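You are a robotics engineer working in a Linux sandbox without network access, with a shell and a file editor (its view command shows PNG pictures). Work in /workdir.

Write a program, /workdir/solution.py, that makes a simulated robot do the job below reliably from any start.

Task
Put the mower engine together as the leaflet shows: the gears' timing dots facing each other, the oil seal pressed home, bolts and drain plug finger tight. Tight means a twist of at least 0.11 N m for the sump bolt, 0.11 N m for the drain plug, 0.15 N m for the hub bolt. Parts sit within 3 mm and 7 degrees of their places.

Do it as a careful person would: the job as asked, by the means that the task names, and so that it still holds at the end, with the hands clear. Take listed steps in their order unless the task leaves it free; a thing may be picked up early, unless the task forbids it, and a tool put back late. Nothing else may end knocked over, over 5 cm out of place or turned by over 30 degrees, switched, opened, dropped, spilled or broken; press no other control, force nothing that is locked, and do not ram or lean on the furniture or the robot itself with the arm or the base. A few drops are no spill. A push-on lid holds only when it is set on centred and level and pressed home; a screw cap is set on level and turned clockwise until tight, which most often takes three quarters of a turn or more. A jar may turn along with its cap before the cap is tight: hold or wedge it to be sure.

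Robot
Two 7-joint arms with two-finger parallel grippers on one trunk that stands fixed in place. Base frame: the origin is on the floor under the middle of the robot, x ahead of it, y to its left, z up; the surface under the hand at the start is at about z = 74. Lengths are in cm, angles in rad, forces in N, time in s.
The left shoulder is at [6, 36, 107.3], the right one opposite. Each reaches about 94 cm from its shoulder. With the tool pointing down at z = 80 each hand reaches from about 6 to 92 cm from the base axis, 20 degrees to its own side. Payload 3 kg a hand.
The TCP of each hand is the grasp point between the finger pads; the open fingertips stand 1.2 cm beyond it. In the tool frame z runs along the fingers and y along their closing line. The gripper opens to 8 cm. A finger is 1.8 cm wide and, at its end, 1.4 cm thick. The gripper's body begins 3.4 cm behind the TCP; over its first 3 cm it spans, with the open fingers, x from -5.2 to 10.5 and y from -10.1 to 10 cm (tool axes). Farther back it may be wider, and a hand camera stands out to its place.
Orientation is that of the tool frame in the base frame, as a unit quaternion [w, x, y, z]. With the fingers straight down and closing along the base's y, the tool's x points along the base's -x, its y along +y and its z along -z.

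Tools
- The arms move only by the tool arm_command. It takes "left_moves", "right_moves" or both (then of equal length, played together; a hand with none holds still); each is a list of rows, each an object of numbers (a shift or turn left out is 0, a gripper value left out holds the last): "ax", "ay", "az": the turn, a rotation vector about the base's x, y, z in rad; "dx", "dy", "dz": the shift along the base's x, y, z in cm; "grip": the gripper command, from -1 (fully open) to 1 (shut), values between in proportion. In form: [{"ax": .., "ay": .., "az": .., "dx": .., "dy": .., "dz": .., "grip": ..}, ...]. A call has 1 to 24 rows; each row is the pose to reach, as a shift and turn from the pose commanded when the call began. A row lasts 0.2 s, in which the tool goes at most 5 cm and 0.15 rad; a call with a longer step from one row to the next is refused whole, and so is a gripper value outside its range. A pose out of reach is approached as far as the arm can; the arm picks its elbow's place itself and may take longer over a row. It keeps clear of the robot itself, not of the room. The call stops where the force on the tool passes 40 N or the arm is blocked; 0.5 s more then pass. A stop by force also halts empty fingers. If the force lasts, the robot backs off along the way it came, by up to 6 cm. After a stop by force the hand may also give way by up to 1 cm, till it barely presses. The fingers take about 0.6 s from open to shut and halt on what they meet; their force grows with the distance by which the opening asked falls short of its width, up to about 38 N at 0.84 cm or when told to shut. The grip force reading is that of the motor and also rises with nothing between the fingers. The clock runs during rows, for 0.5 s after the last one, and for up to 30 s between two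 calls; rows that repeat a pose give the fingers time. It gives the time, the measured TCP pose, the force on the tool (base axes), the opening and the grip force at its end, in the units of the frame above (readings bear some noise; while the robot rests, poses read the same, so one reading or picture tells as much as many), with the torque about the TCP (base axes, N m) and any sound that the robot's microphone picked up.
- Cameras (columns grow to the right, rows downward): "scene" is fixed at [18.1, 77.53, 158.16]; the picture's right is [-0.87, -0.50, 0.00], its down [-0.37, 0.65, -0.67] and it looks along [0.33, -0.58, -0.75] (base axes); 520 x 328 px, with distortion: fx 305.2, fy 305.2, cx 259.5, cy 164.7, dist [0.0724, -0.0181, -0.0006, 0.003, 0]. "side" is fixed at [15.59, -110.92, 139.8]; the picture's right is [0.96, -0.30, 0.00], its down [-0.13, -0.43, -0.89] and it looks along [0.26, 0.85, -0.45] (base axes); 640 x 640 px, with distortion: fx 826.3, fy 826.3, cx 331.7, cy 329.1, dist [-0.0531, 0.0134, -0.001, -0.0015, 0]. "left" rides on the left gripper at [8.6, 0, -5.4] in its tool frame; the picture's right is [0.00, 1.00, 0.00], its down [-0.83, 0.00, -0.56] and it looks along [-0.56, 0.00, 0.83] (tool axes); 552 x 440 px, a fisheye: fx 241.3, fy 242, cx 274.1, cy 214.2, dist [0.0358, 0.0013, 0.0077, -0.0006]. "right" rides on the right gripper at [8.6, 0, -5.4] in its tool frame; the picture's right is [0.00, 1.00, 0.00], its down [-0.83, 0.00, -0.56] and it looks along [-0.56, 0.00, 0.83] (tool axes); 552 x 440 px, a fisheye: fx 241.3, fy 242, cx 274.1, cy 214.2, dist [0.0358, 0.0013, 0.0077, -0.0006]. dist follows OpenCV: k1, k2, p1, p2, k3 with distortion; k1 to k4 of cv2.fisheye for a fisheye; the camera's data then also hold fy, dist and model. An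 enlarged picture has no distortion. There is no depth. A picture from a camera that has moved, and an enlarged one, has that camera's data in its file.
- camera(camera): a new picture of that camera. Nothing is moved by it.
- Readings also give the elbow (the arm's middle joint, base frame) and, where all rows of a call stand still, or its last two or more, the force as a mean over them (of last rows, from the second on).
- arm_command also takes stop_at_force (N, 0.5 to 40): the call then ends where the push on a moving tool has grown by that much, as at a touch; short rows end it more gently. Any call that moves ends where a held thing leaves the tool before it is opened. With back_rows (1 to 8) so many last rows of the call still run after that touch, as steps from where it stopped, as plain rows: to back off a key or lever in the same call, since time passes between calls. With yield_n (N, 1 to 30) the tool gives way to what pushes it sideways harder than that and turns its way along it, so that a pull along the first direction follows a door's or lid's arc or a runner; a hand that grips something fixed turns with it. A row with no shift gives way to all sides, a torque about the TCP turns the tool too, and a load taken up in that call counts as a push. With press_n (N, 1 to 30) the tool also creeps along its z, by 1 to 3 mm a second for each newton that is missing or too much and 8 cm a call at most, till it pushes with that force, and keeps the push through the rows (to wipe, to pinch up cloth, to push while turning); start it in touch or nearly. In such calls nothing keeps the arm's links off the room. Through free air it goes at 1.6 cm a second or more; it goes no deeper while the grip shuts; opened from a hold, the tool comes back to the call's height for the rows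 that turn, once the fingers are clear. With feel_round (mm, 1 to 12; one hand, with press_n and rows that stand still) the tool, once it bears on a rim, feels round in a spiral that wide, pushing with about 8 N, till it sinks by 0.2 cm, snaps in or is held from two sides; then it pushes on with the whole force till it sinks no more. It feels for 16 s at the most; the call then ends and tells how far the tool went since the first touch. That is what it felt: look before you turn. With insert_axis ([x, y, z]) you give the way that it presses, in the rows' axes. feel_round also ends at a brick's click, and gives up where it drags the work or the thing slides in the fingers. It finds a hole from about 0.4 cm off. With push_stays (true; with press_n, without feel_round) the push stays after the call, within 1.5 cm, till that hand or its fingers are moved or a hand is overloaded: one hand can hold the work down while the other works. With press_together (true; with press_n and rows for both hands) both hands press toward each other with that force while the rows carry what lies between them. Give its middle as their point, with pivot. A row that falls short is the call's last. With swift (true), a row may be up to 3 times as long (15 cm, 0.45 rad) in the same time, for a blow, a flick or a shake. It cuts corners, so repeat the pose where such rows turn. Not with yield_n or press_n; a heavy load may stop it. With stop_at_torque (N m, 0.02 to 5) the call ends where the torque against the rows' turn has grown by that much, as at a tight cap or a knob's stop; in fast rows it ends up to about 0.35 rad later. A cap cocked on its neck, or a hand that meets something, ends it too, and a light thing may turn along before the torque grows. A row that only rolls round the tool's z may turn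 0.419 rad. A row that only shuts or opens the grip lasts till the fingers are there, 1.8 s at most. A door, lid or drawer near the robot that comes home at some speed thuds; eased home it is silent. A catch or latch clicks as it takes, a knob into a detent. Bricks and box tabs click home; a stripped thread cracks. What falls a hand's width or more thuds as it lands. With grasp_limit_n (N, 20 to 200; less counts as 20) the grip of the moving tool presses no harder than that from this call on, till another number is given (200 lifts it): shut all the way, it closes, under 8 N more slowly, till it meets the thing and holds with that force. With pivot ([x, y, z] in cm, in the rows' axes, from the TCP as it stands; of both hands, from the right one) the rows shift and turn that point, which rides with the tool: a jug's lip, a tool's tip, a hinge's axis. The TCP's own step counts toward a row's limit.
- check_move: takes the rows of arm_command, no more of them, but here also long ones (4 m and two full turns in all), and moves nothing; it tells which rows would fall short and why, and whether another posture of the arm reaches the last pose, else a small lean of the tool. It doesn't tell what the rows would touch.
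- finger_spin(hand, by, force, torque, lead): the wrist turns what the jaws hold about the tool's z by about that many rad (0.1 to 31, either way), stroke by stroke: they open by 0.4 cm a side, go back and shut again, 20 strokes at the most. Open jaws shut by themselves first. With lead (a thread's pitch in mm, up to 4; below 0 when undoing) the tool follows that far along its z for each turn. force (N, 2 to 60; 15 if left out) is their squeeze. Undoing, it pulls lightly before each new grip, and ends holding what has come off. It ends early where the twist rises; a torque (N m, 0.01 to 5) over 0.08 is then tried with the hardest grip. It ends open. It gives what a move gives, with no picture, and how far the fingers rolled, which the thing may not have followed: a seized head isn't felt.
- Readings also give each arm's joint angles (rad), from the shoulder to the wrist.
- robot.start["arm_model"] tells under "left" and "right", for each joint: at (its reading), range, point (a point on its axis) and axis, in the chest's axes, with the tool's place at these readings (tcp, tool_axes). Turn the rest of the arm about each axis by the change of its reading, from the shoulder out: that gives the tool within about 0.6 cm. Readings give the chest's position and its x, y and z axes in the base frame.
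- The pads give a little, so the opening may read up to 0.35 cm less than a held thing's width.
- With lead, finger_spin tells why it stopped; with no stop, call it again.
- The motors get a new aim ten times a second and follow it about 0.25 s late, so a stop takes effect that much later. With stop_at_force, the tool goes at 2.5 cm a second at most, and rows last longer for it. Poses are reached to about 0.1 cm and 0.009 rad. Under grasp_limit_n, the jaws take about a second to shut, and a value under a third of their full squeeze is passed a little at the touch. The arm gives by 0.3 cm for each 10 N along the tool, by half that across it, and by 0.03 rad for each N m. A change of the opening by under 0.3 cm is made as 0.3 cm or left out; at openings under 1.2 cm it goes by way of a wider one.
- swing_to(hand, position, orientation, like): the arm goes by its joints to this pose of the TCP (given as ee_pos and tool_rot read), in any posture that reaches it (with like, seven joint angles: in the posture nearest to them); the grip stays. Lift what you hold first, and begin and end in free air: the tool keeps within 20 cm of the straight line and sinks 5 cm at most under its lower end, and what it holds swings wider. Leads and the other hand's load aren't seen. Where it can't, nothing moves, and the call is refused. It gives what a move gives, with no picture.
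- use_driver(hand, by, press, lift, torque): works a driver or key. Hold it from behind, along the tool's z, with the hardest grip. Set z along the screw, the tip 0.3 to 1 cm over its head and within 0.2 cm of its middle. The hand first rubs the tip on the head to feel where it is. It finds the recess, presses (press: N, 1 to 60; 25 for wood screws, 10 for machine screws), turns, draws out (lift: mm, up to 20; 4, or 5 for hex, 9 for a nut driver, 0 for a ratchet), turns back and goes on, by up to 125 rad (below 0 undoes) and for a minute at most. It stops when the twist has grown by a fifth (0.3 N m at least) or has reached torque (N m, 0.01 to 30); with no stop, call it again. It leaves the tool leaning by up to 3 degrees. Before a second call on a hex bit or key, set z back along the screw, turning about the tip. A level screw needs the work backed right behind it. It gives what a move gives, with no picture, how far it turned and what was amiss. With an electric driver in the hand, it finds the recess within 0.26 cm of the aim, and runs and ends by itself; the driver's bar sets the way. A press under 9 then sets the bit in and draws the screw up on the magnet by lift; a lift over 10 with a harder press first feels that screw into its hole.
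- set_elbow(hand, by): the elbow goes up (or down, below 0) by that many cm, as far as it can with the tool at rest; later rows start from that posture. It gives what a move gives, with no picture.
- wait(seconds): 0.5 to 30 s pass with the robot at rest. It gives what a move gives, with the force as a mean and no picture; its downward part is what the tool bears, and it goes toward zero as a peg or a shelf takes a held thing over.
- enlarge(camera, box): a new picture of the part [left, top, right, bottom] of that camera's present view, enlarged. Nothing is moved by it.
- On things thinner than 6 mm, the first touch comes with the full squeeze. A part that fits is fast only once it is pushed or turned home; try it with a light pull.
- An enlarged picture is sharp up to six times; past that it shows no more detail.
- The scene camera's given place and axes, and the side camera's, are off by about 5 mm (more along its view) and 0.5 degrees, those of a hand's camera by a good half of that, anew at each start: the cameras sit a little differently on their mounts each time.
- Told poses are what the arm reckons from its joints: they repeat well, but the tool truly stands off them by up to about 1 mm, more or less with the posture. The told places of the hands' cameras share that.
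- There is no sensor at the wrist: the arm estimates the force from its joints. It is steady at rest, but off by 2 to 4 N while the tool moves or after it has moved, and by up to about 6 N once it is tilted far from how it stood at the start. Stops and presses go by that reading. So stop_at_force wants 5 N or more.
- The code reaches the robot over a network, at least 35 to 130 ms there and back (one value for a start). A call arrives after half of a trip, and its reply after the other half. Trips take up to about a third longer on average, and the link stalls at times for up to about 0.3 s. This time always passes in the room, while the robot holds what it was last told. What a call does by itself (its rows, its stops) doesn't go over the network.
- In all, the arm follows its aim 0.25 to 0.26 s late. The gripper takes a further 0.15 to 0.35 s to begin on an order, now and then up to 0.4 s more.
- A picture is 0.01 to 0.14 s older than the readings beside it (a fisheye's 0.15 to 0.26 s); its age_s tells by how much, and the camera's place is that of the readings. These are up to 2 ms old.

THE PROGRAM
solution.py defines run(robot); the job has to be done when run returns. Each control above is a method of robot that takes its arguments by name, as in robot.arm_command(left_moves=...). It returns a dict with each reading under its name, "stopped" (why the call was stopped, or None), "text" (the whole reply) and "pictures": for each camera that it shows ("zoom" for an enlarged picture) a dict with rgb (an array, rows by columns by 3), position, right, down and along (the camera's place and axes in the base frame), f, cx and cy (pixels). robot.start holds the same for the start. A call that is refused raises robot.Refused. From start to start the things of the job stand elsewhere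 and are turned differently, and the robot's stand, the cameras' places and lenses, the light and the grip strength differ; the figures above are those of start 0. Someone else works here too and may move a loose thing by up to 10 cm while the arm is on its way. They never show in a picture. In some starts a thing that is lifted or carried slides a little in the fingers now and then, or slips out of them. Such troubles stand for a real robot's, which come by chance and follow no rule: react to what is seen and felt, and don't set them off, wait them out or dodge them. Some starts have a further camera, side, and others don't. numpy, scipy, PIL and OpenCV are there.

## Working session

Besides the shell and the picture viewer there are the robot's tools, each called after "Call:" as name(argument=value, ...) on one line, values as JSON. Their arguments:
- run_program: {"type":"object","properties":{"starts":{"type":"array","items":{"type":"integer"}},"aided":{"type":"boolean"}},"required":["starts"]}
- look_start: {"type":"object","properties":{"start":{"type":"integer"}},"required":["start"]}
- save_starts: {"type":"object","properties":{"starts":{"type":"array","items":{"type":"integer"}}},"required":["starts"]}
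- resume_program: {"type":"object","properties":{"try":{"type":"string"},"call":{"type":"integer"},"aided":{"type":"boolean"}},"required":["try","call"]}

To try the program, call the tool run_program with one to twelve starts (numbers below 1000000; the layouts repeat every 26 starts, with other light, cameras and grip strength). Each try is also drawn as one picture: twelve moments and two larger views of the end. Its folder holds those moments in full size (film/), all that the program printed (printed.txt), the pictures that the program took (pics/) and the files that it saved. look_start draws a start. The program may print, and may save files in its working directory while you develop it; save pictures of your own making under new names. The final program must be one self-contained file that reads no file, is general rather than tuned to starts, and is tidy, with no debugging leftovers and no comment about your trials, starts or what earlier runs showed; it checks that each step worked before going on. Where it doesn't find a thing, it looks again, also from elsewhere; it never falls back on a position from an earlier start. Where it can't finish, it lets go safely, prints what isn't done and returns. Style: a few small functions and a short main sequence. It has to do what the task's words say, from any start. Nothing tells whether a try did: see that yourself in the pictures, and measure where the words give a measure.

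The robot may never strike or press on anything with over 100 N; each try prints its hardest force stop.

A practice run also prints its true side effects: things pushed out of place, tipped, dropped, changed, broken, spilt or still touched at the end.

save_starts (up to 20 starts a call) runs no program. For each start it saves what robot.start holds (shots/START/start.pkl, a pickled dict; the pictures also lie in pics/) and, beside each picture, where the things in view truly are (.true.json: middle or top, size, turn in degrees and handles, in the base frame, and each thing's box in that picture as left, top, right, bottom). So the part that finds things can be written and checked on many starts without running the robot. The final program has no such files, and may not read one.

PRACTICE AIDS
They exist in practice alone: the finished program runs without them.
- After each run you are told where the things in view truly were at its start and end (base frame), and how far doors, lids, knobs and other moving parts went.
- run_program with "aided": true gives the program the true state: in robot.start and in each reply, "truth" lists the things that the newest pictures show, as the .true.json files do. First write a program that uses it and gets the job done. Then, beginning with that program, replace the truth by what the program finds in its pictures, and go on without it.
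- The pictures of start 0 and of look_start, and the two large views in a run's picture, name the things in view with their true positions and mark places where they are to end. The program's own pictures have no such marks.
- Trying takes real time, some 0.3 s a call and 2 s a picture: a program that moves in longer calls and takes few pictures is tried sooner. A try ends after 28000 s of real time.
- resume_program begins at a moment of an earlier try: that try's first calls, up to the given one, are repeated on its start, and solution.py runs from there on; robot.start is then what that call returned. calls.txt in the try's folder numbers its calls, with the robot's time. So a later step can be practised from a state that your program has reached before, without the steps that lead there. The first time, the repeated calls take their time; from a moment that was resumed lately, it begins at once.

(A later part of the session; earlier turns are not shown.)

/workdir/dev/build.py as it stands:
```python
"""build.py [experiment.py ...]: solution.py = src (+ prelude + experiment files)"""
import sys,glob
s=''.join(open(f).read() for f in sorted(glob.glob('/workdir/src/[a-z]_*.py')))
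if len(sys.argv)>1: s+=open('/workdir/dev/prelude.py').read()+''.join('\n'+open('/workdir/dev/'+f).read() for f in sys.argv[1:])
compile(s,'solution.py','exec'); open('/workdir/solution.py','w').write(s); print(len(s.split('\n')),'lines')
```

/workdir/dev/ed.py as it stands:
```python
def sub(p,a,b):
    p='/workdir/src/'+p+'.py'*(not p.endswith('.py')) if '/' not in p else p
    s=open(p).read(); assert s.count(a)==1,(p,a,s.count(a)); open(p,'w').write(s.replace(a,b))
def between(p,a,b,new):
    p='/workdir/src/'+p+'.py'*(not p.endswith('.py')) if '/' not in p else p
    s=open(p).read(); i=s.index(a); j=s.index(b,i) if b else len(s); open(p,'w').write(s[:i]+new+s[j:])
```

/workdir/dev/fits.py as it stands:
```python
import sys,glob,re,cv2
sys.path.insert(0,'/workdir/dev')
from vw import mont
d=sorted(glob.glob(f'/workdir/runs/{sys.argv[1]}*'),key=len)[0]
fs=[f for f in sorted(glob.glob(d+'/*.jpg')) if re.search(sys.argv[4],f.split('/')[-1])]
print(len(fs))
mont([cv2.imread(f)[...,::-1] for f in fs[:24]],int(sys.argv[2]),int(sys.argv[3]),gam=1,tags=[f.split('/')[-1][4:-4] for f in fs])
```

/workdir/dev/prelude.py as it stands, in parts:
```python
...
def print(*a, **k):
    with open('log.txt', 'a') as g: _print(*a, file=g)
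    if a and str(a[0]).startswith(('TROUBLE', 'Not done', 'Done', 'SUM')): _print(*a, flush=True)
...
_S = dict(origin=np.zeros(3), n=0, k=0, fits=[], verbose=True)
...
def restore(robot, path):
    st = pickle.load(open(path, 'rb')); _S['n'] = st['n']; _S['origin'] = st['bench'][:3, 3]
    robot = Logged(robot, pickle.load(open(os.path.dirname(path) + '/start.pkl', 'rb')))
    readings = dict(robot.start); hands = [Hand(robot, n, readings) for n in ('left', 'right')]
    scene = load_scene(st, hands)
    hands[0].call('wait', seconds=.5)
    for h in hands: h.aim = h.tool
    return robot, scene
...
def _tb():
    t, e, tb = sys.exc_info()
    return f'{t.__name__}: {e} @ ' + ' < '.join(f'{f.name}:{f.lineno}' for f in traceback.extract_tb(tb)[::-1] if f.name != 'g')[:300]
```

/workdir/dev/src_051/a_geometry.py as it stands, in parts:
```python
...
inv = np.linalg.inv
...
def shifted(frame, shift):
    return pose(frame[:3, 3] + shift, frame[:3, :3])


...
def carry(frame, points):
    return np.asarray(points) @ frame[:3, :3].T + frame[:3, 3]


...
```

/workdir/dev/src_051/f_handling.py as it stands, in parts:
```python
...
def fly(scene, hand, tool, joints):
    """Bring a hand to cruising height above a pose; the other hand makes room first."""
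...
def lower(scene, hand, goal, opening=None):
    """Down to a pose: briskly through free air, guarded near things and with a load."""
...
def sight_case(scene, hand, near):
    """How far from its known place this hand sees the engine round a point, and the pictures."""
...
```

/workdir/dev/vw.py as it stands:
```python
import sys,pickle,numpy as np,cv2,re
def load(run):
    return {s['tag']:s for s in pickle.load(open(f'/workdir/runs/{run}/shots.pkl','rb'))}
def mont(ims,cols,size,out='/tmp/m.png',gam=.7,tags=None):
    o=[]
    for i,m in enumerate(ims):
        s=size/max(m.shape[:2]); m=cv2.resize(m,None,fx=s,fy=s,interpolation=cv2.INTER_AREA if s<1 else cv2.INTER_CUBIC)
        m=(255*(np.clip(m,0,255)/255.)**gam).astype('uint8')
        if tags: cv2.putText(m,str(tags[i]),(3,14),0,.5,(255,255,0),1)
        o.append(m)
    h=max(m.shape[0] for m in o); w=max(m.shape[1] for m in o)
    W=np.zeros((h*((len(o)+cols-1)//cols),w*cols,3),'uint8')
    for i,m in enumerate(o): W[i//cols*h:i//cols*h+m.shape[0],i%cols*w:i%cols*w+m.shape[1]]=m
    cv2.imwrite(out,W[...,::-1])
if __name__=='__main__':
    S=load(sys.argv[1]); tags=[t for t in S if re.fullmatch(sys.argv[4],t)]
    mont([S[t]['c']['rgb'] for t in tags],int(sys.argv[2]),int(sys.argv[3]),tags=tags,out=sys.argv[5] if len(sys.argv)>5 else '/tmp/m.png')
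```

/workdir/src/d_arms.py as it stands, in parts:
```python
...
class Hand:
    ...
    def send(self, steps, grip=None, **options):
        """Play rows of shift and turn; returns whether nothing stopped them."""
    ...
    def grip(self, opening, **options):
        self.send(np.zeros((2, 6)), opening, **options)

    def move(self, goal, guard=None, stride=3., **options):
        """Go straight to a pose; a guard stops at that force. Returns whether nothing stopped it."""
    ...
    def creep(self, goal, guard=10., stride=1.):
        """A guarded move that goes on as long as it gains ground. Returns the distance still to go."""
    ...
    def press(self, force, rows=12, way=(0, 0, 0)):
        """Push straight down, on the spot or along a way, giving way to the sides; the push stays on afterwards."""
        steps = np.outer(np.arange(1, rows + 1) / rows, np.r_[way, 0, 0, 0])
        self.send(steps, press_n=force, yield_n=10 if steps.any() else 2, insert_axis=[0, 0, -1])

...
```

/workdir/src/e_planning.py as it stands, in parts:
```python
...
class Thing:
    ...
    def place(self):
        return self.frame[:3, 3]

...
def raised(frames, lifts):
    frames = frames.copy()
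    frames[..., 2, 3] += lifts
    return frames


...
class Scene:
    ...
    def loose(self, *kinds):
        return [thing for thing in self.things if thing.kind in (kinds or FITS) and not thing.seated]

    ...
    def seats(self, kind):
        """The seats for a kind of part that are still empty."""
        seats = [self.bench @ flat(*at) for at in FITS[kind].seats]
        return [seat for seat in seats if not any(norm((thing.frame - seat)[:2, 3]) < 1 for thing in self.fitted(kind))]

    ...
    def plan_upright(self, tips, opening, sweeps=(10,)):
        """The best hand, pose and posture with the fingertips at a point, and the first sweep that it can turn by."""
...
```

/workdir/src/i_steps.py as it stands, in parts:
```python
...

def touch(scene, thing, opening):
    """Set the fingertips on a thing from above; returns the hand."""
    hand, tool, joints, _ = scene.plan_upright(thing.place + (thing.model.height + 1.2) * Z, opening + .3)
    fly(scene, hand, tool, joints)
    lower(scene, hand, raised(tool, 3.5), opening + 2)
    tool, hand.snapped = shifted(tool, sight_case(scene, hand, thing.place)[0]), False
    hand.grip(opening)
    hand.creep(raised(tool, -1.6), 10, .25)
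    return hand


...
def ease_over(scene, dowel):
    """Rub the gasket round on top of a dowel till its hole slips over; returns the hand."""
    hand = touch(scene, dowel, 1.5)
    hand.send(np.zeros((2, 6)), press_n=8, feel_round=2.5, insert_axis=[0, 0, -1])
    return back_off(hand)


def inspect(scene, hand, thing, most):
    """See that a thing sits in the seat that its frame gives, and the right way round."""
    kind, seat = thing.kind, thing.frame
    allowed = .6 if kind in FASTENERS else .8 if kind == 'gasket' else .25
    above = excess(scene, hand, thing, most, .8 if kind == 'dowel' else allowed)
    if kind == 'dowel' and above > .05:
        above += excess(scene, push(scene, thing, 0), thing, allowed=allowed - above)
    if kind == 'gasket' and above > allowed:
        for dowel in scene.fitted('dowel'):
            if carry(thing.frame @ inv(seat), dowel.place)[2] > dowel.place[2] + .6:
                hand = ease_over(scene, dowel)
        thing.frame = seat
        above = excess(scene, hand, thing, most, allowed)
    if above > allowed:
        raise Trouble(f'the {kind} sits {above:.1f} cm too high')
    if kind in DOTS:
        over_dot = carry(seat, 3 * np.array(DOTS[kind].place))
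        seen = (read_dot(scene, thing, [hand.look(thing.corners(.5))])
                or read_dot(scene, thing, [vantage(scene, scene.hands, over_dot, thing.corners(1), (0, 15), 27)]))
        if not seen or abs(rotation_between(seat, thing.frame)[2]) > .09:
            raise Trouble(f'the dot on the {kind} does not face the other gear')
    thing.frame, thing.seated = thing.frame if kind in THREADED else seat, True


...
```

```bash
cd /workdir && sed -n '/>> insert/,$p' runs/052_start52/log.txt | cut -c1-200 | tail -16; python3 dev/fits.py 051_start52 2 700 'fit_03(42_093|50_096|55_098)|fit_04.._..._gasket' ; ls runs/051_start52 | grep -E 'fit_0(3[4-9]|4[0-3]).*gasket'
```

```text
   340 t750 arm_c r 5x[-2.95, 7.27, 0.0, 0.0, 0.0, -0.03] {'stop_at_force': 16} -> [9.75, -4.0, 23.36] side -89 tilt 30.4 F[-0.2, -2.5, -0.3] M[0.28, -0.23, -0.14] o0.71 g24.0 w4
   341 t754 arm_c r 5x[-4.42, 7.27, -0.01, 0.0, 0.01, -0.02] {'stop_at_force': 16} -> [5.38, 3.23, 23.31] side -90 tilt 30.6 F[0.0, -1.7, -0.9] M[0.42, -0.16, -0.15] o0.71 g24.6 w5
   342 t760 arm_c r 15x[0.0, 0.0, -12.12, -0.0, -0.0, 0.0] {'stop_at_force': 10.0} -> [5.32, 3.33, 11.17] side -90 tilt 30.6 F[0.6, -1.1, 1.9] M[0.37, 0.03, -0.03] o0.71 g24.5 w6
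  fit_0343_006_gasket share 0.77 at [-0.127  0.029 10.076] yaw 0.1 axis [-0.001  0.005  1.   ] moved [0.041 0.025 0.08 ] turned [-0.     0.     0.076]
  fit_0343_007_gasket share 0.82 at [-0.12   0.053 10.064] yaw 0.1 axis [0.006 0.012 1.   ] moved [0.048 0.049 0.068] turned [-0.375  0.412  0.101]
  fit_0345_008_case share 0.88 at [-0.013  0.006  0.026] yaw -0.0 axis [0. 0. 1.] moved [-0.013  0.006  0.026] turned [0. 0. 0.]
   346 t762 arm_c r 3x[0.21, 0.04, -0.44, -0.0, -0.0, -0.0] {'stop_at_force': 16} -> [5.56, 3.4, 10.74] side -90 tilt 30.6 F[1.2, -1.7, 1.9] M[0.37, -0.09, -0.19] o0.71 g24.7 w1
   347 t764 arm_c r 6x[0.0, 0.0, -0.92, 0.0, -0.0, -0.0] {'stop_at_force': 10} -> [5.51, 3.36, 9.92] side -90 tilt 30.6 F[-0.3, -2.7, 1.8] M[0.4, 0.11, -0.11] o0.7 g24.1 w2
   348 t766 arm_c r 2x[0.0, 0.0, 0.0, 0.0, 0.0, 0.0] g1.7  -> [5.52, 3.34, 9.89] side -90 tilt 30.3 F[0.6, -1.5, 0.1] M[0.34, -0.13, -0.09] o1.69 g0.1 w2
   349 t768 arm_c r 8x[-0.05, -0.0, 2.58, 0.0, -0.0, 0.0]  -> [5.55, 3.37, 12.44] side -90 tilt 30.3 F[1.7, -0.9, -2.0] M[0.13, -0.01, -0.12] o1.69 g0.1 w1
>> gauge 349 t768  gasket@[0.0, 0.0, 8.1] 2.18
  fit_0351_009_case share 0.81 at [ 0.027 -0.003  0.032] yaw -0.0 axis [0. 0. 1.] moved [ 0.027 -0.003  0.032] turned [0. 0. 0.]
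  fit_0351_010_gasket share 0.94 at [0.077 0.032 8.048] yaw 0.3 axis [0.001 0.    1.   ] moved [-0.029 -0.045  0.016] turned [-0.018 -1.644  0.321]
GAUGE gasket 0.02 z 8.02 share 0.94
CHECKPOINT 351 {'after': ['gasket']}
SUM 351 []
17
fit_0342_092_gasket.jpg
fit_0342_093_gasket.jpg
fit_0350_096_gasket.jpg
fit_0355_098_gasket.jpg
fit_0398_107_gasket.jpg
fit_0401_108_gasket.jpg
fit_0406_109_gasket.jpg
fit_0406_110_gasket.jpg
fit_0409_111_gasket.jpg
fit_0409_112_gasket.jpg
fit_0415_114_gasket.jpg
fit_0415_115_gasket.jpg
fit_0415_116_gasket.jpg
fit_0423_119_gasket.jpg
fit_0428_121_gasket.jpg
```

```bash
cd /workdir && python3 dev/fits.py 051_start52 2 640 'fit_0(342_093|350_096|355_098|428_121)'; sed -n 475,510p runs/051_start52/log.txt | cut -c1-200; grep -n "GAUGE dowel" runs/051_start52/log.txt runs/051_start66/log.txt; grep -E "fit_.*dowel" runs/051_start52/log.txt | sed -n 1,40p | awk '$7>6 || 1' | grep -E ' (6\.[6-9]|7\.[0-3])[0-9]* ?\]' | cut -c1-150
```

```text
4
>> pick 401 t886 gasket@[0.1, -0.0, 9.1] left cost 8.3 w0.87 o1.77 to [0.0, -0.0, 8.7]/0
   402 t888 arm_c l 2x[0.0, 0.0, 0.0, 0.0, 0.0, 0.0] g1.8  -> [-2.73, 9.2, 13.81] side -142 tilt 42.8 F[-1.0, 3.5, 1.4] M[-0.52, -0.2, 0.22] o1.76 g0.1 w1
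   403 t891 arm_c l 10x[-0.0, 0.01, -3.51, 0.0, 0.0, -0.0] {'stop_at_force': 10.0} -> [-2.73, 9.19, 10.35] side -142 tilt 42.7 F[-0.2, 1.6, 0.5] M[-0.42, -0.22, 0.22] o1.76 g0.0 w1
   404 t892 arm_c l 2x[0.0, 0.0, 0.0, 0.0, 0.0, 0.0] g0.0 {'grasp_limit_n': 20} -> [-2.72, 9.19, 10.35] side -142 tilt 42.7 F[0.0, 1.6, 0.5] M[-0.43, -0.22, 0.22] o0.71 g23.8 w2
>> insert 404 t892 left cost 8.3 w0.87 o1.77 to [0.0, -0.0, 8.7]/0
   405 t899 arm_c l 16x[0.0, 0.0, 13.21, 0.0, 0.0, 0.0] {'stop_at_force': 30} -> [-2.73, 9.21, 23.5] side -142 tilt 42.8 F[0.4, 1.7, 0.4] M[-0.5, -0.04, 0.1] o0.71 g24.3 w8
  fit_0406_109_gasket share 0.87 at [ 0.035 -0.008 22.161] yaw -0.0 axis [0.052 0.012 0.999] moved [ 0.024  0.002 -0.047] turned [0.002 0.    0.036]
  fit_0406_110_gasket share 0.89 at [ 0.034 -0.046 22.178] yaw -0.0 axis [0.051 0.002 0.999] moved [ 0.023 -0.035 -0.029] turned [ 0.583 -0.032 -0.004]
   407 t900 arm_c l 4x[-0.09, 0.0, 0.02, 0.01, -0.05, -0.0] {'stop_at_force': 16} -> [-2.83, 9.2, 23.55] side -143 tilt 40.0 F[1.1, 1.4, 0.3] M[-0.4, 0.05, 0.06] o0.71 g23.9 w2
   408 t906 arm_c l 15x[0.0, 0.0, -12.25, -0.0, -0.0, 0.0] {'stop_at_force': 10.0} -> [-2.77, 9.2, 11.31] side -143 tilt 40.0 F[-1.0, 4.2, 1.3] M[-0.54, -0.11, 0.28] o0.71 g24.2 w7
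  fit_0409_111_gasket share 0.85 at [ 0.027  0.046 10.034] yaw 0.3 axis [-0.     0.001  1.   ] moved [-0.051  0.044  0.019] turned [-0.     0.     0.174]
  fit_0409_112_gasket share 0.87 at [ 0.03   0.002 10.051] yaw 0.2 axis [ 0.001 -0.01   1.   ] moved [-0.047  0.001  0.036] turned [0.636 0.082 0.075]
  fit_0411_113_case share 0.87 at [ 0.018 -0.045 -0.042] yaw -0.0 axis [0. 0. 1.] moved [ 0.018 -0.045 -0.042] turned [0. 0. 0.]
   412 t908 arm_c l 3x[0.09, -0.07, -0.46, 0.0, -0.0, -0.0] {'stop_at_force': 16} -> [-2.71, 9.14, 10.86] side -143 tilt 40.0 F[-0.7, 3.6, 0.7] M[-0.53, -0.15, 0.25] o0.71 g24.1 w2
   413 t910 arm_c l 6x[0.0, 0.0, -0.92, -0.0, 0.0, -0.0] {'stop_at_force': 10} -> [-2.73, 9.14, 10.13] side -144 tilt 39.9 F[-2.9, 5.3, 8.6] M[-0.52, -0.07, 0.33] o0.71 g24.2 w3
   414 t912 arm_c l 4x[0.0, 0.0, 1.32, -0.0, 0.0, -0.0] {'stop_at_force': 10.0} -> [-2.74, 9.1, 11.21] side -144 tilt 39.9 F[-0.6, 3.3, 0.0] M[-0.45, 0.03, 0.21] o0.71 g24.2 w2
  fit_0415_114_gasket share 0.55 at [0.088 0.016 9.769] yaw -0.2 axis [-0.001  0.001  1.   ] moved [ 0.009  0.03  -0.076] turned [ 0.    -0.    -0.106]
  fit_0415_115_gasket share 0.56 at [ 0.073 -0.08   9.896] yaw -0.3 axis [-0.023 -0.005  1.   ] moved [-0.005 -0.067  0.051] turned [ 0.346 -1.265 -0.17 ]
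  fit_0415_116_gasket share 0.57 at [ 0.071 -0.096 10.004] yaw -0.2 axis [-0.036 -0.01   0.999] moved [-0.048 -0.112 -0.092] turned [ 0.609 -1.998 -0.132]
  fit_0417_117_case share 0.88 at [ 0.03  -0.05  -0.075] yaw -0.0 axis [0. 0. 1.] moved [ 0.03  -0.05  -0.075] turned [0. 0. 0.]
   418 t915 arm_c l 3x[-0.07, -0.09, -0.28, -0.0, -0.0, 0.0] {'stop_at_force': 16} -> [-2.79, 9.03, 10.97] side -144 tilt 39.9 F[-0.4, 3.1, 1.3] M[-0.43, -0.1, 0.16] o0.71 g23.6 w2
   419 t917 arm_c l 6x[0.0, 0.0, -0.92, 0.0, -0.0, 0.0] {'stop_at_force': 10} -> [-2.81, 9.09, 10.1] side -144 tilt 39.8 F[-0.6, 3.5, 4.5] M[-0.5, -0.05, 0.24] o0.71 g24.3 w2
   420 t918 arm_c l 2x[0.0, 0.0, 0.0, 0.0, 0.0, 0.0] g1.7  -> [-2.81, 9.09, 9.97] side -143 tilt 39.9 F[0.3, 3.1, 1.9] M[-0.45, -0.13, 0.23] o1.72 g0.0 w1
   421 t920 arm_c l 7x[0.01, 0.07, 2.41, -0.0, -0.0, 0.0]  -> [-2.75, 9.14, 12.43] side -143 tilt 39.9 F[-0.7, 3.0, 0.2] M[-0.43, -0.1, 0.22] o1.72 g0.1 w1
>> gauge 421 t920  gasket@[0.0, 0.0, 8.1] 2.18
  fit_0423_118_case share 0.77 at [ 0.038 -0.089 -0.075] yaw -0.0 axis [0. 0. 1.] moved [ 0.038 -0.089 -0.075] turned [0. 0. 0.]
  fit_0423_119_gasket share 0.85 at [ 0.023 -0.09   8.689] yaw -0.0 axis [0.04  0.045 0.998] moved [-0.014 -0.001  0.064] turned [0.865 0.561 0.032]
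GAUGE gasket 0.76 z 8.76 share 0.85
   424 t925 arm_c l 10x[0.0, 0.0, 21.67, 0.0, 0.0, 0.0]  -> [-2.84, 9.09, 34.14] side -143 tilt 39.8 F[0.6, 2.5, 0.4] M[-0.51, -0.11, 0.05] o1.72 g0.1 w2
   425 t926 swing l   -> [-5.29, -9.85, 34.06] side 150 tilt 15.0 F[-0.3, 0.9, 1.8] M[-0.15, 0.07, 0.21] o1.72 g0.0 dq 0.03 q [0.744, 0.311, 0.042, 1.59, 0.056, 1.492, 0.253] w1
   426 t928 arm_c l 5x[0.0, 0.0, -7.0, 0.0, 0.0, 0.0] g8.0  -> [-5.23, -9.82, 27.08] side 150 tilt 15.1 F[-1.4, -0.8, 2.7] M[-0.04, -0.18, 0.09] o7.99 g0.0 w1
>> gauge 426 t928  gasket@[0.0, 0.0, 8.1] 2.18
  fit_0428_120_case share 0.76 at [-0.017 -0.038 -0.074] yaw -0.0 axis [0. 0. 1.] moved [-0.017 -0.038  0.046] turned [0. 0. 0.]
  fit_0428_121_gasket share 0.80 at [-0.017 -0.004  8.612] yaw 0.0 axis [0.035 0.057 0.998] moved [-0.08  -0.046  0.486] turned [ 0.176  3.717 -0.024]
GAUGE gasket 0.69 z 8.69 share 0.80
Trouble: the gasket sits 1.3 cm too high.
runs/051_start52/log.txt:341:GAUGE dowel 0.02 z 6.82 share 0.83
runs/051_start52/log.txt:382:GAUGE dowel -0.06 z 6.74 share 0.72
runs/051_start52/log.txt:1732:GAUGE dowel 0.03 z 6.83 share 0.65
runs/051_start52/log.txt:1740:GAUGE dowel 0.23 z 7.03 share 0.69
runs/051_start66/log.txt:378:GAUGE dowel 0.12 z 6.92 share 0.85
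runs/051_start66/log.txt:397:GAUGE dowel -0.06 z 6.86 share 0.83
runs/051_start66/log.txt:436:GAUGE dowel 0.02 z 6.82 share 0.87
runs/051_start66/log.txt:1203:GAUGE dowel 0.15 z 6.95 share 0.78
runs/051_start66/log.txt:1212:GAUGE dowel -0.04 z 6.76 share 0.80
  fit_0288_078_dowel share 0.83 at [-0.848 10.962  6.754] yaw -0.0 axis [0. 0. 1.] moved [-0.012  0.019  0.02 ] turned [0. 0. 0.]
  fit_0322_086_dowel share 0.72 at [-1.975 -6.413  6.81 ] yaw -0.0 axis [0. 0. 1.] moved [ 0.007 -0.007 -0.063] turned [0. 0. 0.]
  fit_1436_377_dowel share 0.65 at [-0.847 11.099  6.793] yaw -0.0 axis [0. 0. 1.] moved [-0.01   0.023  0.029] turned [0. 0. 0.]
  fit_1441_379_dowel share 0.69 at [-1.945 -6.372  6.999] yaw -0.0 axis [0. 0. 1.] moved [-0.002 -0.002 -0.07 ] turned [0. 0. 0.]
```

View /tmp/m.png

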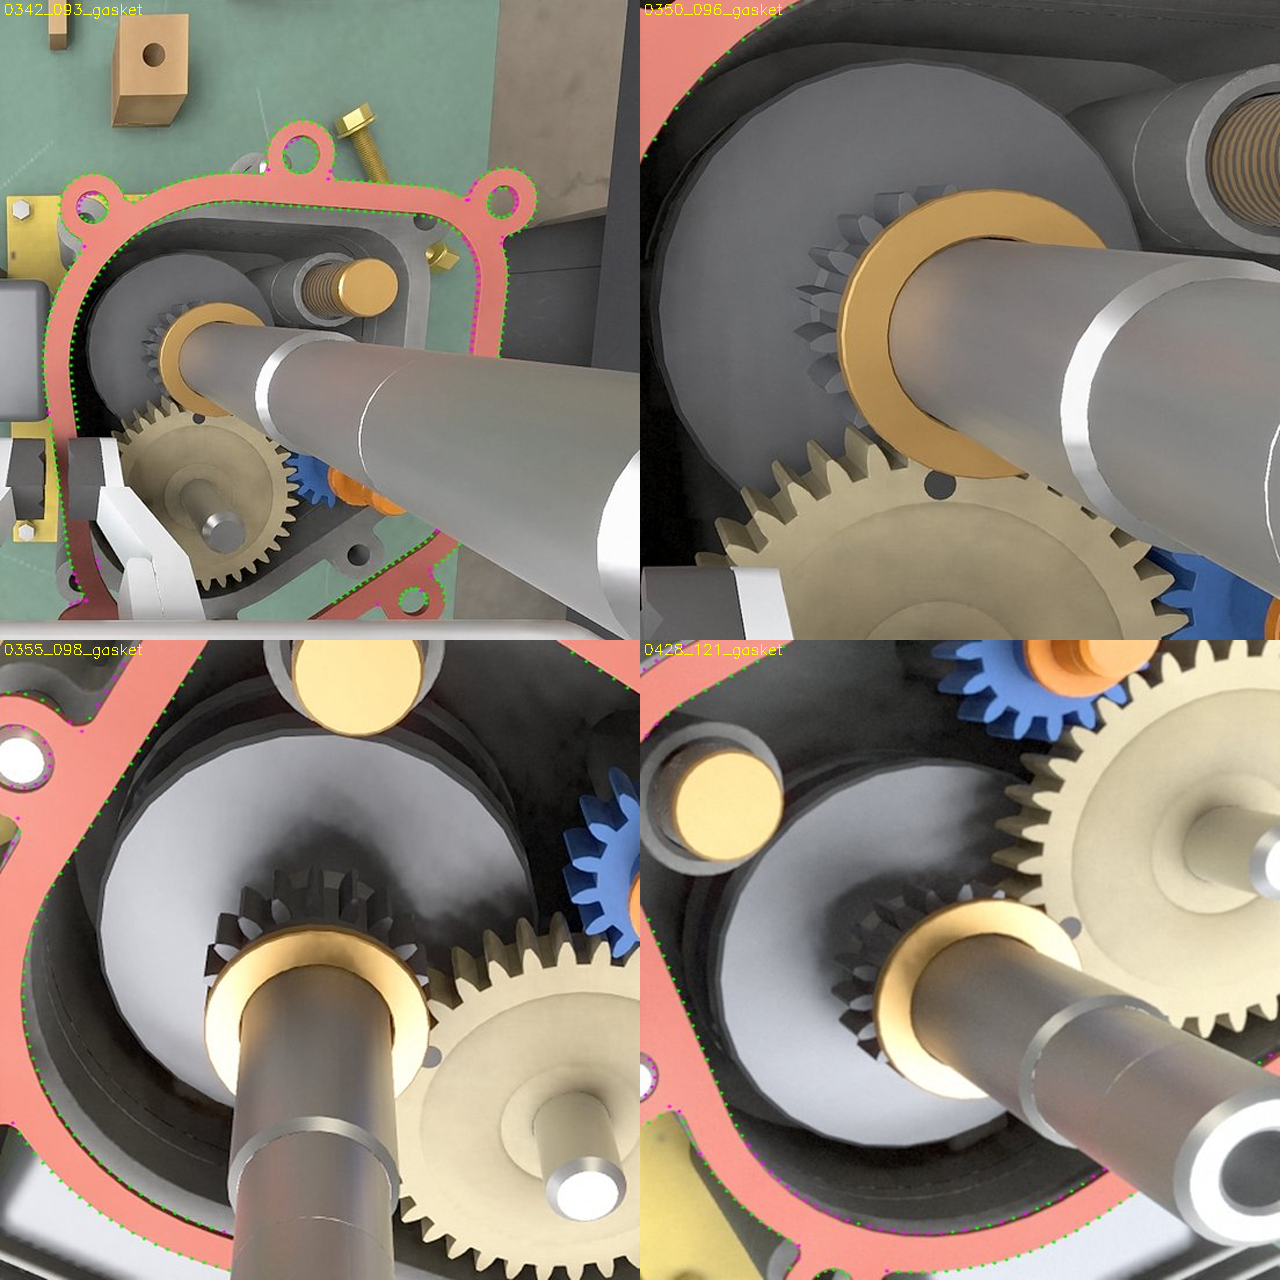

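```bash
cd /workdir && cat > dev/z1.py <<'EOF'
def run(robot):
    robot, scene = restore(robot, '/workdir/runs/051_start52/state_0322.pkl')
    try:
        scene.task = 'gasket'
        g = scene.loose('gasket')[0]; g.frame = scene.seats('gasket')[0]
        inspect(scene, scene.hands[1], g, 2.2)
    except Exception: print('TROUBLE', _tb())
    print('SUM', _S['n'], [l.strip() for l in open('log.txt') if l.startswith(('Trouble', 'GAUGE'))])
EOF
python3 dev/build.py z1.py
```

```text
2560 lines
```

Call:
resume_program(try="051_start52", call=355)

```text
start 52: the program ran to its end; ended at 862 s after 33 calls; force stops 0; side effects: none; picture: runs/053_start52/film.png
truly, at the start (base frame, cm): crank gear middle [74.5, 35.2, 75.1], turned -44.0 degrees; camshaft middle [45.2, 25.7, 78.0], turned 4.0 degrees; governor gear middle [70.9, 15.2, 75.1], turned 104.0 degrees; governor spool middle [64.6, 13.3, 74.7], turned 79.0 degrees; oil strainer middle [42.7, -25.3, 75.5], turned -86.0 degrees; thrust washer middle [39.5, -18.5, 75.5], turned -90.0 degrees; dowel pin middle [75.2, -19.3, 75.2], turned -74.0 degrees; dowel pin middle [38.4, -10.7, 75.2], turned 82.0 degrees; sump gasket middle [61.1, -23.8, 75.3], turned -90.0 degrees; sump cover middle [46.2, 45.4, 76.6], turned -100.0 degrees; drive pulley middle [73.2, 25.0, 74.9], turned 44.0 degrees; drive hub middle [55.9, 26.7, 75.6], turned -152.0 degrees; oil seal middle [70.3, -2.4, 74.4], turned -92.0 degrees; sump bolt middle [35.9, -24.2, 74.6], turned -108.0 degrees; sump bolt middle [35.1, -35.5, 74.6], turned -31.0 degrees; sump bolt middle [40.7, -7.6, 74.7], turned 27.0 degrees
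truly, at the end (base frame, cm): crank gear middle [53.0, 2.8, 82.1], turned -92.0 degrees; camshaft middle [52.9, 8.2, 80.4], turned -86.0 degrees; governor gear middle [47.9, 6.8, 82.1], turned -76.0 degrees; governor spool middle [47.9, 6.9, 83.8], turned -166.0 degrees; oil strainer middle [47.6, 0.4, 81.3], turned -40.0 degrees; thrust washer middle [53.0, 2.8, 83.3], turned -2.0 degrees; dowel pin middle [51.1, -3.5, 82.1], turned 98.0 degrees; dowel pin middle [52.1, 13.9, 82.0], turned -22.0 degrees; sump gasket middle [51.3, 5.2, 82.1], turned -90.0 degrees; sump cover middle [46.2, 45.4, 76.6], turned -100.0 degrees; drive pulley middle [73.2, 25.0, 74.9], turned 44.0 degrees; drive hub middle [55.9, 26.7, 75.6], turned -152.0 degrees; oil seal middle [70.3, -2.4, 74.4], turned -92.0 degrees; sump bolt middle [35.9, -24.2, 74.6], turned -108.0 degrees; sump bolt middle [35.1, -35.5, 74.6], turned -31.0 degrees; sump bolt middle [40.7, -7.6, 74.7], turned 27.0 degrees
SUM 355 ['GAUGE gasket 1.06 z 9.06 share 0.91', 'GAUGE gasket 1.08 z 9.08 share 0.90', 'GAUGE gasket -0.01 z 7.99 share 0.87']
```

```bash
cd /workdir && grep -v '^  fit' runs/053_start52/log.txt | cut -c1-330 | tail -32
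```

```text
BENCH [52.938  2.769 73.951] -0.011748413120416214
   323 t776 wait r  {'seconds': 0.5} -> [-3.86, -2.18, 26.97] side -150 tilt 0.1 F[0.8, -0.1, -1.4] M[0.04, 0.03, 0.03] o7.99 g0.0 w1
>> gauge 323 t776  gasket@[0.0, 0.0, 8.1] 2.20
GAUGE gasket 1.06 z 9.06 share 0.91
   326 t779 arm_c r 6x[0.0, 0.0, 7.01, 0.0, 0.0, 0.0]  -> [-3.87, -2.16, 34.02] side -150 tilt 0.1 F[1.1, -0.8, -1.0] M[0.22, 0.07, -0.11] o7.99 g0.1 w1
   327 t780 swing r   -> [-3.87, -2.16, 33.97] side -150 tilt 0.2 F[1.1, -0.7, -1.1] M[0.22, 0.06, -0.08] o7.99 g0.0 dq 0.03 q [0.674, 0.047, 0.031, 1.988, -0.003, 1.107, 0.185] w0
   328 t782 arm_c r 5x[0.0, 0.0, -7.0, 0.0, 0.0, 0.0] g8.0  -> [-3.79, -2.18, 26.97] side -150 tilt 0.1 F[-1.2, -1.3, -1.4] M[0.29, -0.18, 0.08] o7.99 g0.0 w1
>> gauge 328 t782  gasket@[0.0, 0.0, 8.1] 2.20
GAUGE gasket 1.08 z 9.08 share 0.90
   331 t785 arm_c r 6x[0.0, 0.0, 6.99, 0.0, 0.0, 0.0]  -> [-3.79, -2.21, 33.99] side -150 tilt 0.1 F[-0.9, -3.3, -1.6] M[0.45, -0.17, -0.01] o7.99 g0.1 w1
   332 t788 swing r   -> [-0.82, 11.09, 33.95] side -40 tilt 0.1 F[0.3, -1.5, 0.6] M[0.31, -0.19, -0.05] o7.99 g0.0 dq 0.01 q [0.813, 0.408, 0.012, 1.485, -0.005, 1.248, -1.616] w2
   333 t790 arm_c r 7x[0.0, 0.0, -18.9, 0.0, 0.0, 0.0] g3.5  -> [-0.87, 11.09, 15.0] side -40 tilt 0.1 F[0.0, -0.2, -0.8] M[0.07, -0.12, -0.06] o3.5 g0.1 w1
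   336 t793 arm_c r 2x[0.0, 0.0, 0.0, 0.0, 0.0, 0.0] g1.5  -> [-0.88, 11.08, 15.02] side -40 tilt 0.0 F[0.0, -0.3, -0.8] M[0.06, -0.12, -0.04] o1.4 g0.0 w1
   337 t798 arm_c r 23x[0.05, 0.02, -5.06, 0.0, 0.0, 0.0] {'stop_at_force': 10} -> [-0.81, 11.16, 9.98] side -40 tilt 0.0 F[0.6, -1.7, -0.9] M[0.31, -0.11, 0.06] o1.4 g0.1 w3
   338 t816 arm_c r 2x[0.0, 0.0, 0.0, 0.0, 0.0, 0.0] {'press_n': 8, 'feel_round': 2.5, 'insert_axis': [0, 0, -1]} -> [-1.12, 11.39, 9.43] side -40 tilt 0.1 F[-4.0, -3.6, 9.8] M[0.24, -0.2, -0.17] o1.62 g0.2 w50 the right tool went since the first touch: [-0.32, 0.24, 0.0]
   339 t817 arm_c r 5x[0.0, 0.0, 0.0, 0.0, 0.0, 0.0] {'press_n': 2, 'yield_n': 2, 'insert_axis': [0, 0, -1]} -> [-1.08, 11.24, 9.43] side -39 tilt 0.1 F[-1.1, -1.0, 1.5] M[0.11, -0.23, -0.03] o1.61 g0.1 w6
   340 t820 arm_c r 10x[0.0, 0.0, 5.0, 0.0, 0.0, 0.0]  -> [-1.08, 11.2, 14.41] side -39 tilt 0.1 F[-1.2, -3.7, -0.6] M[0.48, -0.29, -0.05] o1.61 g0.0 w2
   341 t822 arm_c r 2x[0.0, 0.0, 0.0, 0.0, 0.0, 0.0] g6.0  -> [-1.14, 11.28, 14.42] side -39 tilt 0.1 F[-1.2, -3.7, -0.1] M[0.44, -0.31, -0.02] o5.96 g0.1 w1
   342 t824 arm_c r 9x[0.0, 0.0, 19.55, 0.0, 0.0, 0.0]  -> [-1.11, 11.27, 33.95] side -39 tilt 0.1 F[-0.1, -1.5, -0.8] M[0.19, -0.13, 0.04] o5.96 g0.0 w1
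   343 t828 swing r   -> [-1.91, -6.2, 34.04] side 45 tilt 0.1 F[-1.0, -1.5, -1.9] M[0.17, -0.16, -0.08] o5.96 g0.0 dq 0.00 q [0.513, 0.019, 0.115, 2.023, -0.003, 1.103, -3.299] w1
   344 t830 arm_c r 7x[0.0, 0.0, -18.35, 0.0, 0.0, 0.0] g3.5  -> [-1.91, -6.22, 15.62] side 45 tilt 0.1 F[0.6, -2.1, -0.1] M[0.35, -0.03, 0.01] o3.44 g0.2 w1
   345 t831 arm_c r 3x[0.0, 0.0, -0.55, 0.0, 0.0, 0.0] {'stop_at_force': 10.0} -> [-1.92, -6.21, 15.04] side 45 tilt 0.0 F[0.1, -1.9, 1.0] M[0.29, -0.06, 0.03] o3.44 g0.1 w1
   348 t833 arm_c r 2x[0.0, 0.0, 0.0, 0.0, 0.0, 0.0] g1.5  -> [-1.92, -6.21, 15.03] side 45 tilt 0.1 F[0.1, -1.9, 1.0] M[0.3, -0.05, 0.03] o1.65 g0.0 w1
   349 t838 arm_c r 22x[0.02, -0.04, -4.91, 0.0, 0.0, 0.0] {'stop_at_force': 10} -> [-1.91, -6.26, 10.18] side 45 tilt 0.1 F[-0.7, -2.1, 0.8] M[0.24, -0.23, 0.07] o1.65 g0.0 w2
   350 t856 arm_c r 2x[0.0, 0.0, 0.0, 0.0, 0.0, 0.0] {'press_n': 8, 'feel_round': 2.5, 'insert_axis': [0, 0, -1]} -> [-2.4, -6.49, 9.44] side 45 tilt 0.3 F[-0.4, 3.5, 7.4] M[0.27, 0.1, -0.07] o1.55 g0.0 w50 the right tool went since the first touch: [-0.49, -0.24, 0.0]
   351 t858 arm_c r 5x[0.0, 0.0, 0.0, 0.0, 0.0, 0.0] {'press_n': 2, 'yield_n': 2, 'insert_axis': [0, 0, -1]} -> [-2.44, -6.61, 9.43] side 46 tilt 0.3 F[1.6, 0.0, 2.5] M[0.22, 0.12, -0.09] o1.57 g0.6 w4
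   352 t860 arm_c r 10x[0.0, 0.0, 5.0, 0.0, 0.0, 0.0]  -> [-2.51, -6.6, 14.4] side 46 tilt 0.3 F[0.6, -1.7, 0.4] M[0.26, -0.1, 0.05] o1.57 g0.0 w2
   353 t862 arm_c r 2x[0.0, 0.0, 0.0, 0.0, 0.0, 0.0] g6.0  -> [-2.5, -6.6, 14.4] side 46 tilt 0.3 F[0.6, -1.7, 0.3] M[0.24, -0.1, 0.05] o6.01 g0.0 w1
>> gauge 353 t862  gasket@[0.0, 0.0, 8.1] 2.20
GAUGE gasket -0.01 z 7.99 share 0.87
SUM 355 ['GAUGE gasket 1.06 z 9.06 share 0.91', 'GAUGE gasket 1.08 z 9.08 share 0.90', 'GAUGE gasket -0.01 z 7.99 share 0.87']
```

```bash
cd /workdir && dev/e <<'EOF'
from ed import *
between('i_steps', 'def touch(scene, thing, opening):', 'def inspect(', '''def touch(scene, thing, opening, depth):
    """Lower the fingertips onto a thing, or astride it to a depth below its top; returns the hand."""
    hand, tool, joints, _ = scene.plan_upright(thing.place + (thing.model.height + 1.2) * Z, opening + .3)
    fly(scene, hand, tool, joints)
    lower(scene, hand, raised(tool, 3.5), opening + 2)
    tool, hand.snapped = shifted(tool, sight_case(scene, hand, thing.place)[0]), False
    hand.grip(opening)
    hand.creep(raised(tool, -1.2 - depth), 10, .25)
    return hand


def back_off(hand):
    hand.move(raised(hand.tool, 5), stride=.7)
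    hand.grip(6)
    return hand


def push(scene, thing, opening):
    """Press on a thing from above; a seal harder and harder, till it snaps in. Returns the hand."""
    hand = touch(scene, thing, opening, .4)
    hand.press(15)
    for extra in (0, .25, .5)[:1 + 2 * (thing.kind == 'seal')]:
        if not hand.snapped:
            hand.press(30)
            hand.send(np.outer([.25, .5, .75, 1, 1, 1], [0, 0, -extra, 0, 0, 0]))
    hand.press(2, 5)
    return back_off(hand)


''')
sub('i_steps', '''            if carry(thing.frame @ inv(seat), dowel.place)[2] > dowel.place[2] + .6:
                hand = ease_over(scene, dowel)
''', '''            hand = back_off(touch(scene, dowel, 1.4, .8))
''')
EOF
sed -n '/^def inspect/,/^def put_in/p' src/i_steps.py; python3 dev/build.py z1.py
```

```text
def inspect(scene, hand, thing, most):
    """See that a thing sits in the seat that its frame gives, and the right way round."""
    kind, seat = thing.kind, thing.frame
    allowed = .6 if kind in FASTENERS else .8 if kind == 'gasket' else .25
    above = excess(scene, hand, thing, most, .8 if kind == 'dowel' else allowed)
    if kind == 'dowel' and above > .05:
        above += excess(scene, push(scene, thing, 0), thing, allowed=allowed - above)
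    if kind == 'gasket' and above > allowed:
        for dowel in scene.fitted('dowel'):
            hand = back_off(touch(scene, dowel, 1.4, .8))
        thing.frame = seat
        above = excess(scene, hand, thing, most, allowed)
    if above > allowed:
        raise Trouble(f'the {kind} sits {above:.1f} cm too high')
    if kind in DOTS:
        over_dot = carry(seat, 3 * np.array(DOTS[kind].place))
        seen = (read_dot(scene, thing, [hand.look(thing.corners(.5))])
                or read_dot(scene, thing, [vantage(scene, scene.hands, over_dot, thing.corners(1), (0, 15), 27)]))
        if not seen or abs(rotation_between(seat, thing.frame)[2]) > .09:
            raise Trouble(f'the dot on the {kind} does not face the other gear')
    thing.frame, thing.seated = thing.frame if kind in THREADED else seat, True


def put_in(scene, plan):
2552 lines
```

Call:
resume_program(try="051_start52", call=355)

```text
start 52: the program ran to its end; ended at 825 s after 29 calls; force stops 0; side effects: none; picture: runs/054_start52/film.png
truly, at the start (base frame, cm): crank gear middle [74.5, 35.2, 75.1], turned -44.0 degrees; camshaft middle [45.2, 25.7, 78.0], turned 4.0 degrees; governor gear middle [70.9, 15.2, 75.1], turned 104.0 degrees; governor spool middle [64.6, 13.3, 74.7], turned 79.0 degrees; oil strainer middle [42.7, -25.3, 75.5], turned -86.0 degrees; thrust washer middle [39.5, -18.5, 75.5], turned -90.0 degrees; dowel pin middle [75.2, -19.3, 75.2], turned -74.0 degrees; dowel pin middle [38.4, -10.7, 75.2], turned 82.0 degrees; sump gasket middle [61.1, -23.8, 75.3], turned -90.0 degrees; sump cover middle [46.2, 45.4, 76.6], turned -100.0 degrees; drive pulley middle [73.2, 25.0, 74.9], turned 44.0 degrees; drive hub middle [55.9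, 26.7, 75.6], turned -152.0 degrees; oil seal middle [70.3, -2.4, 74.4], turned -92.0 degrees; sump bolt middle [35.9, -24.2, 74.6], turned -108.0 degrees; sump bolt middle [35.1, -35.5, 74.6], turned -31.0 degrees; sump bolt middle [40.7, -7.6, 74.7], turned 27.0 degrees
truly, at the end (base frame, cm): crank gear middle [53.0, 2.8, 82.1], turned -90.0 degrees; camshaft middle [53.0, 8.2, 80.4], turned -89.0 degrees; governor gear middle [48.0, 6.9, 82.1], turned -71.0 degrees; governor spool middle [48.0, 6.9, 83.8], turned -161.0 degrees; oil strainer middle [47.6, 0.4, 81.3], turned -40.0 degrees; thrust washer middle [53.0, 2.8, 83.3], turned 0.0 degrees; dowel pin middle [51.1, -3.5, 82.1], turned 98.0 degrees; dowel pin middle [52.1, 13.9, 82.0], turned -22.0 degrees; sump gasket middle [51.4, 5.2, 82.1], turned -90.0 degrees; sump cover middle [46.2, 45.4, 76.6], turned -100.0 degrees; drive pulley middle [73.2, 25.0, 74.9], turned 44.0 degrees; drive hub middle [55.9, 26.7, 75.6], turned -152.0 degrees; oil seal middle [70.3, -2.4, 74.4], turned -92.0 degrees; sump bolt middle [35.9, -24.2, 74.6], turned -108.0 degrees; sump bolt middle [35.1, -35.5, 74.6], turned -31.0 degrees; sump bolt middle [40.7, -7.6, 74.7], turned 27.0 degrees
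SUM 351 ['GAUGE gasket 1.09 z 9.09 share 0.91', 'GAUGE gasket 1.08 z 9.08 share 0.91', 'GAUGE gasket -0.02 z 7.98 share 0.87']
```

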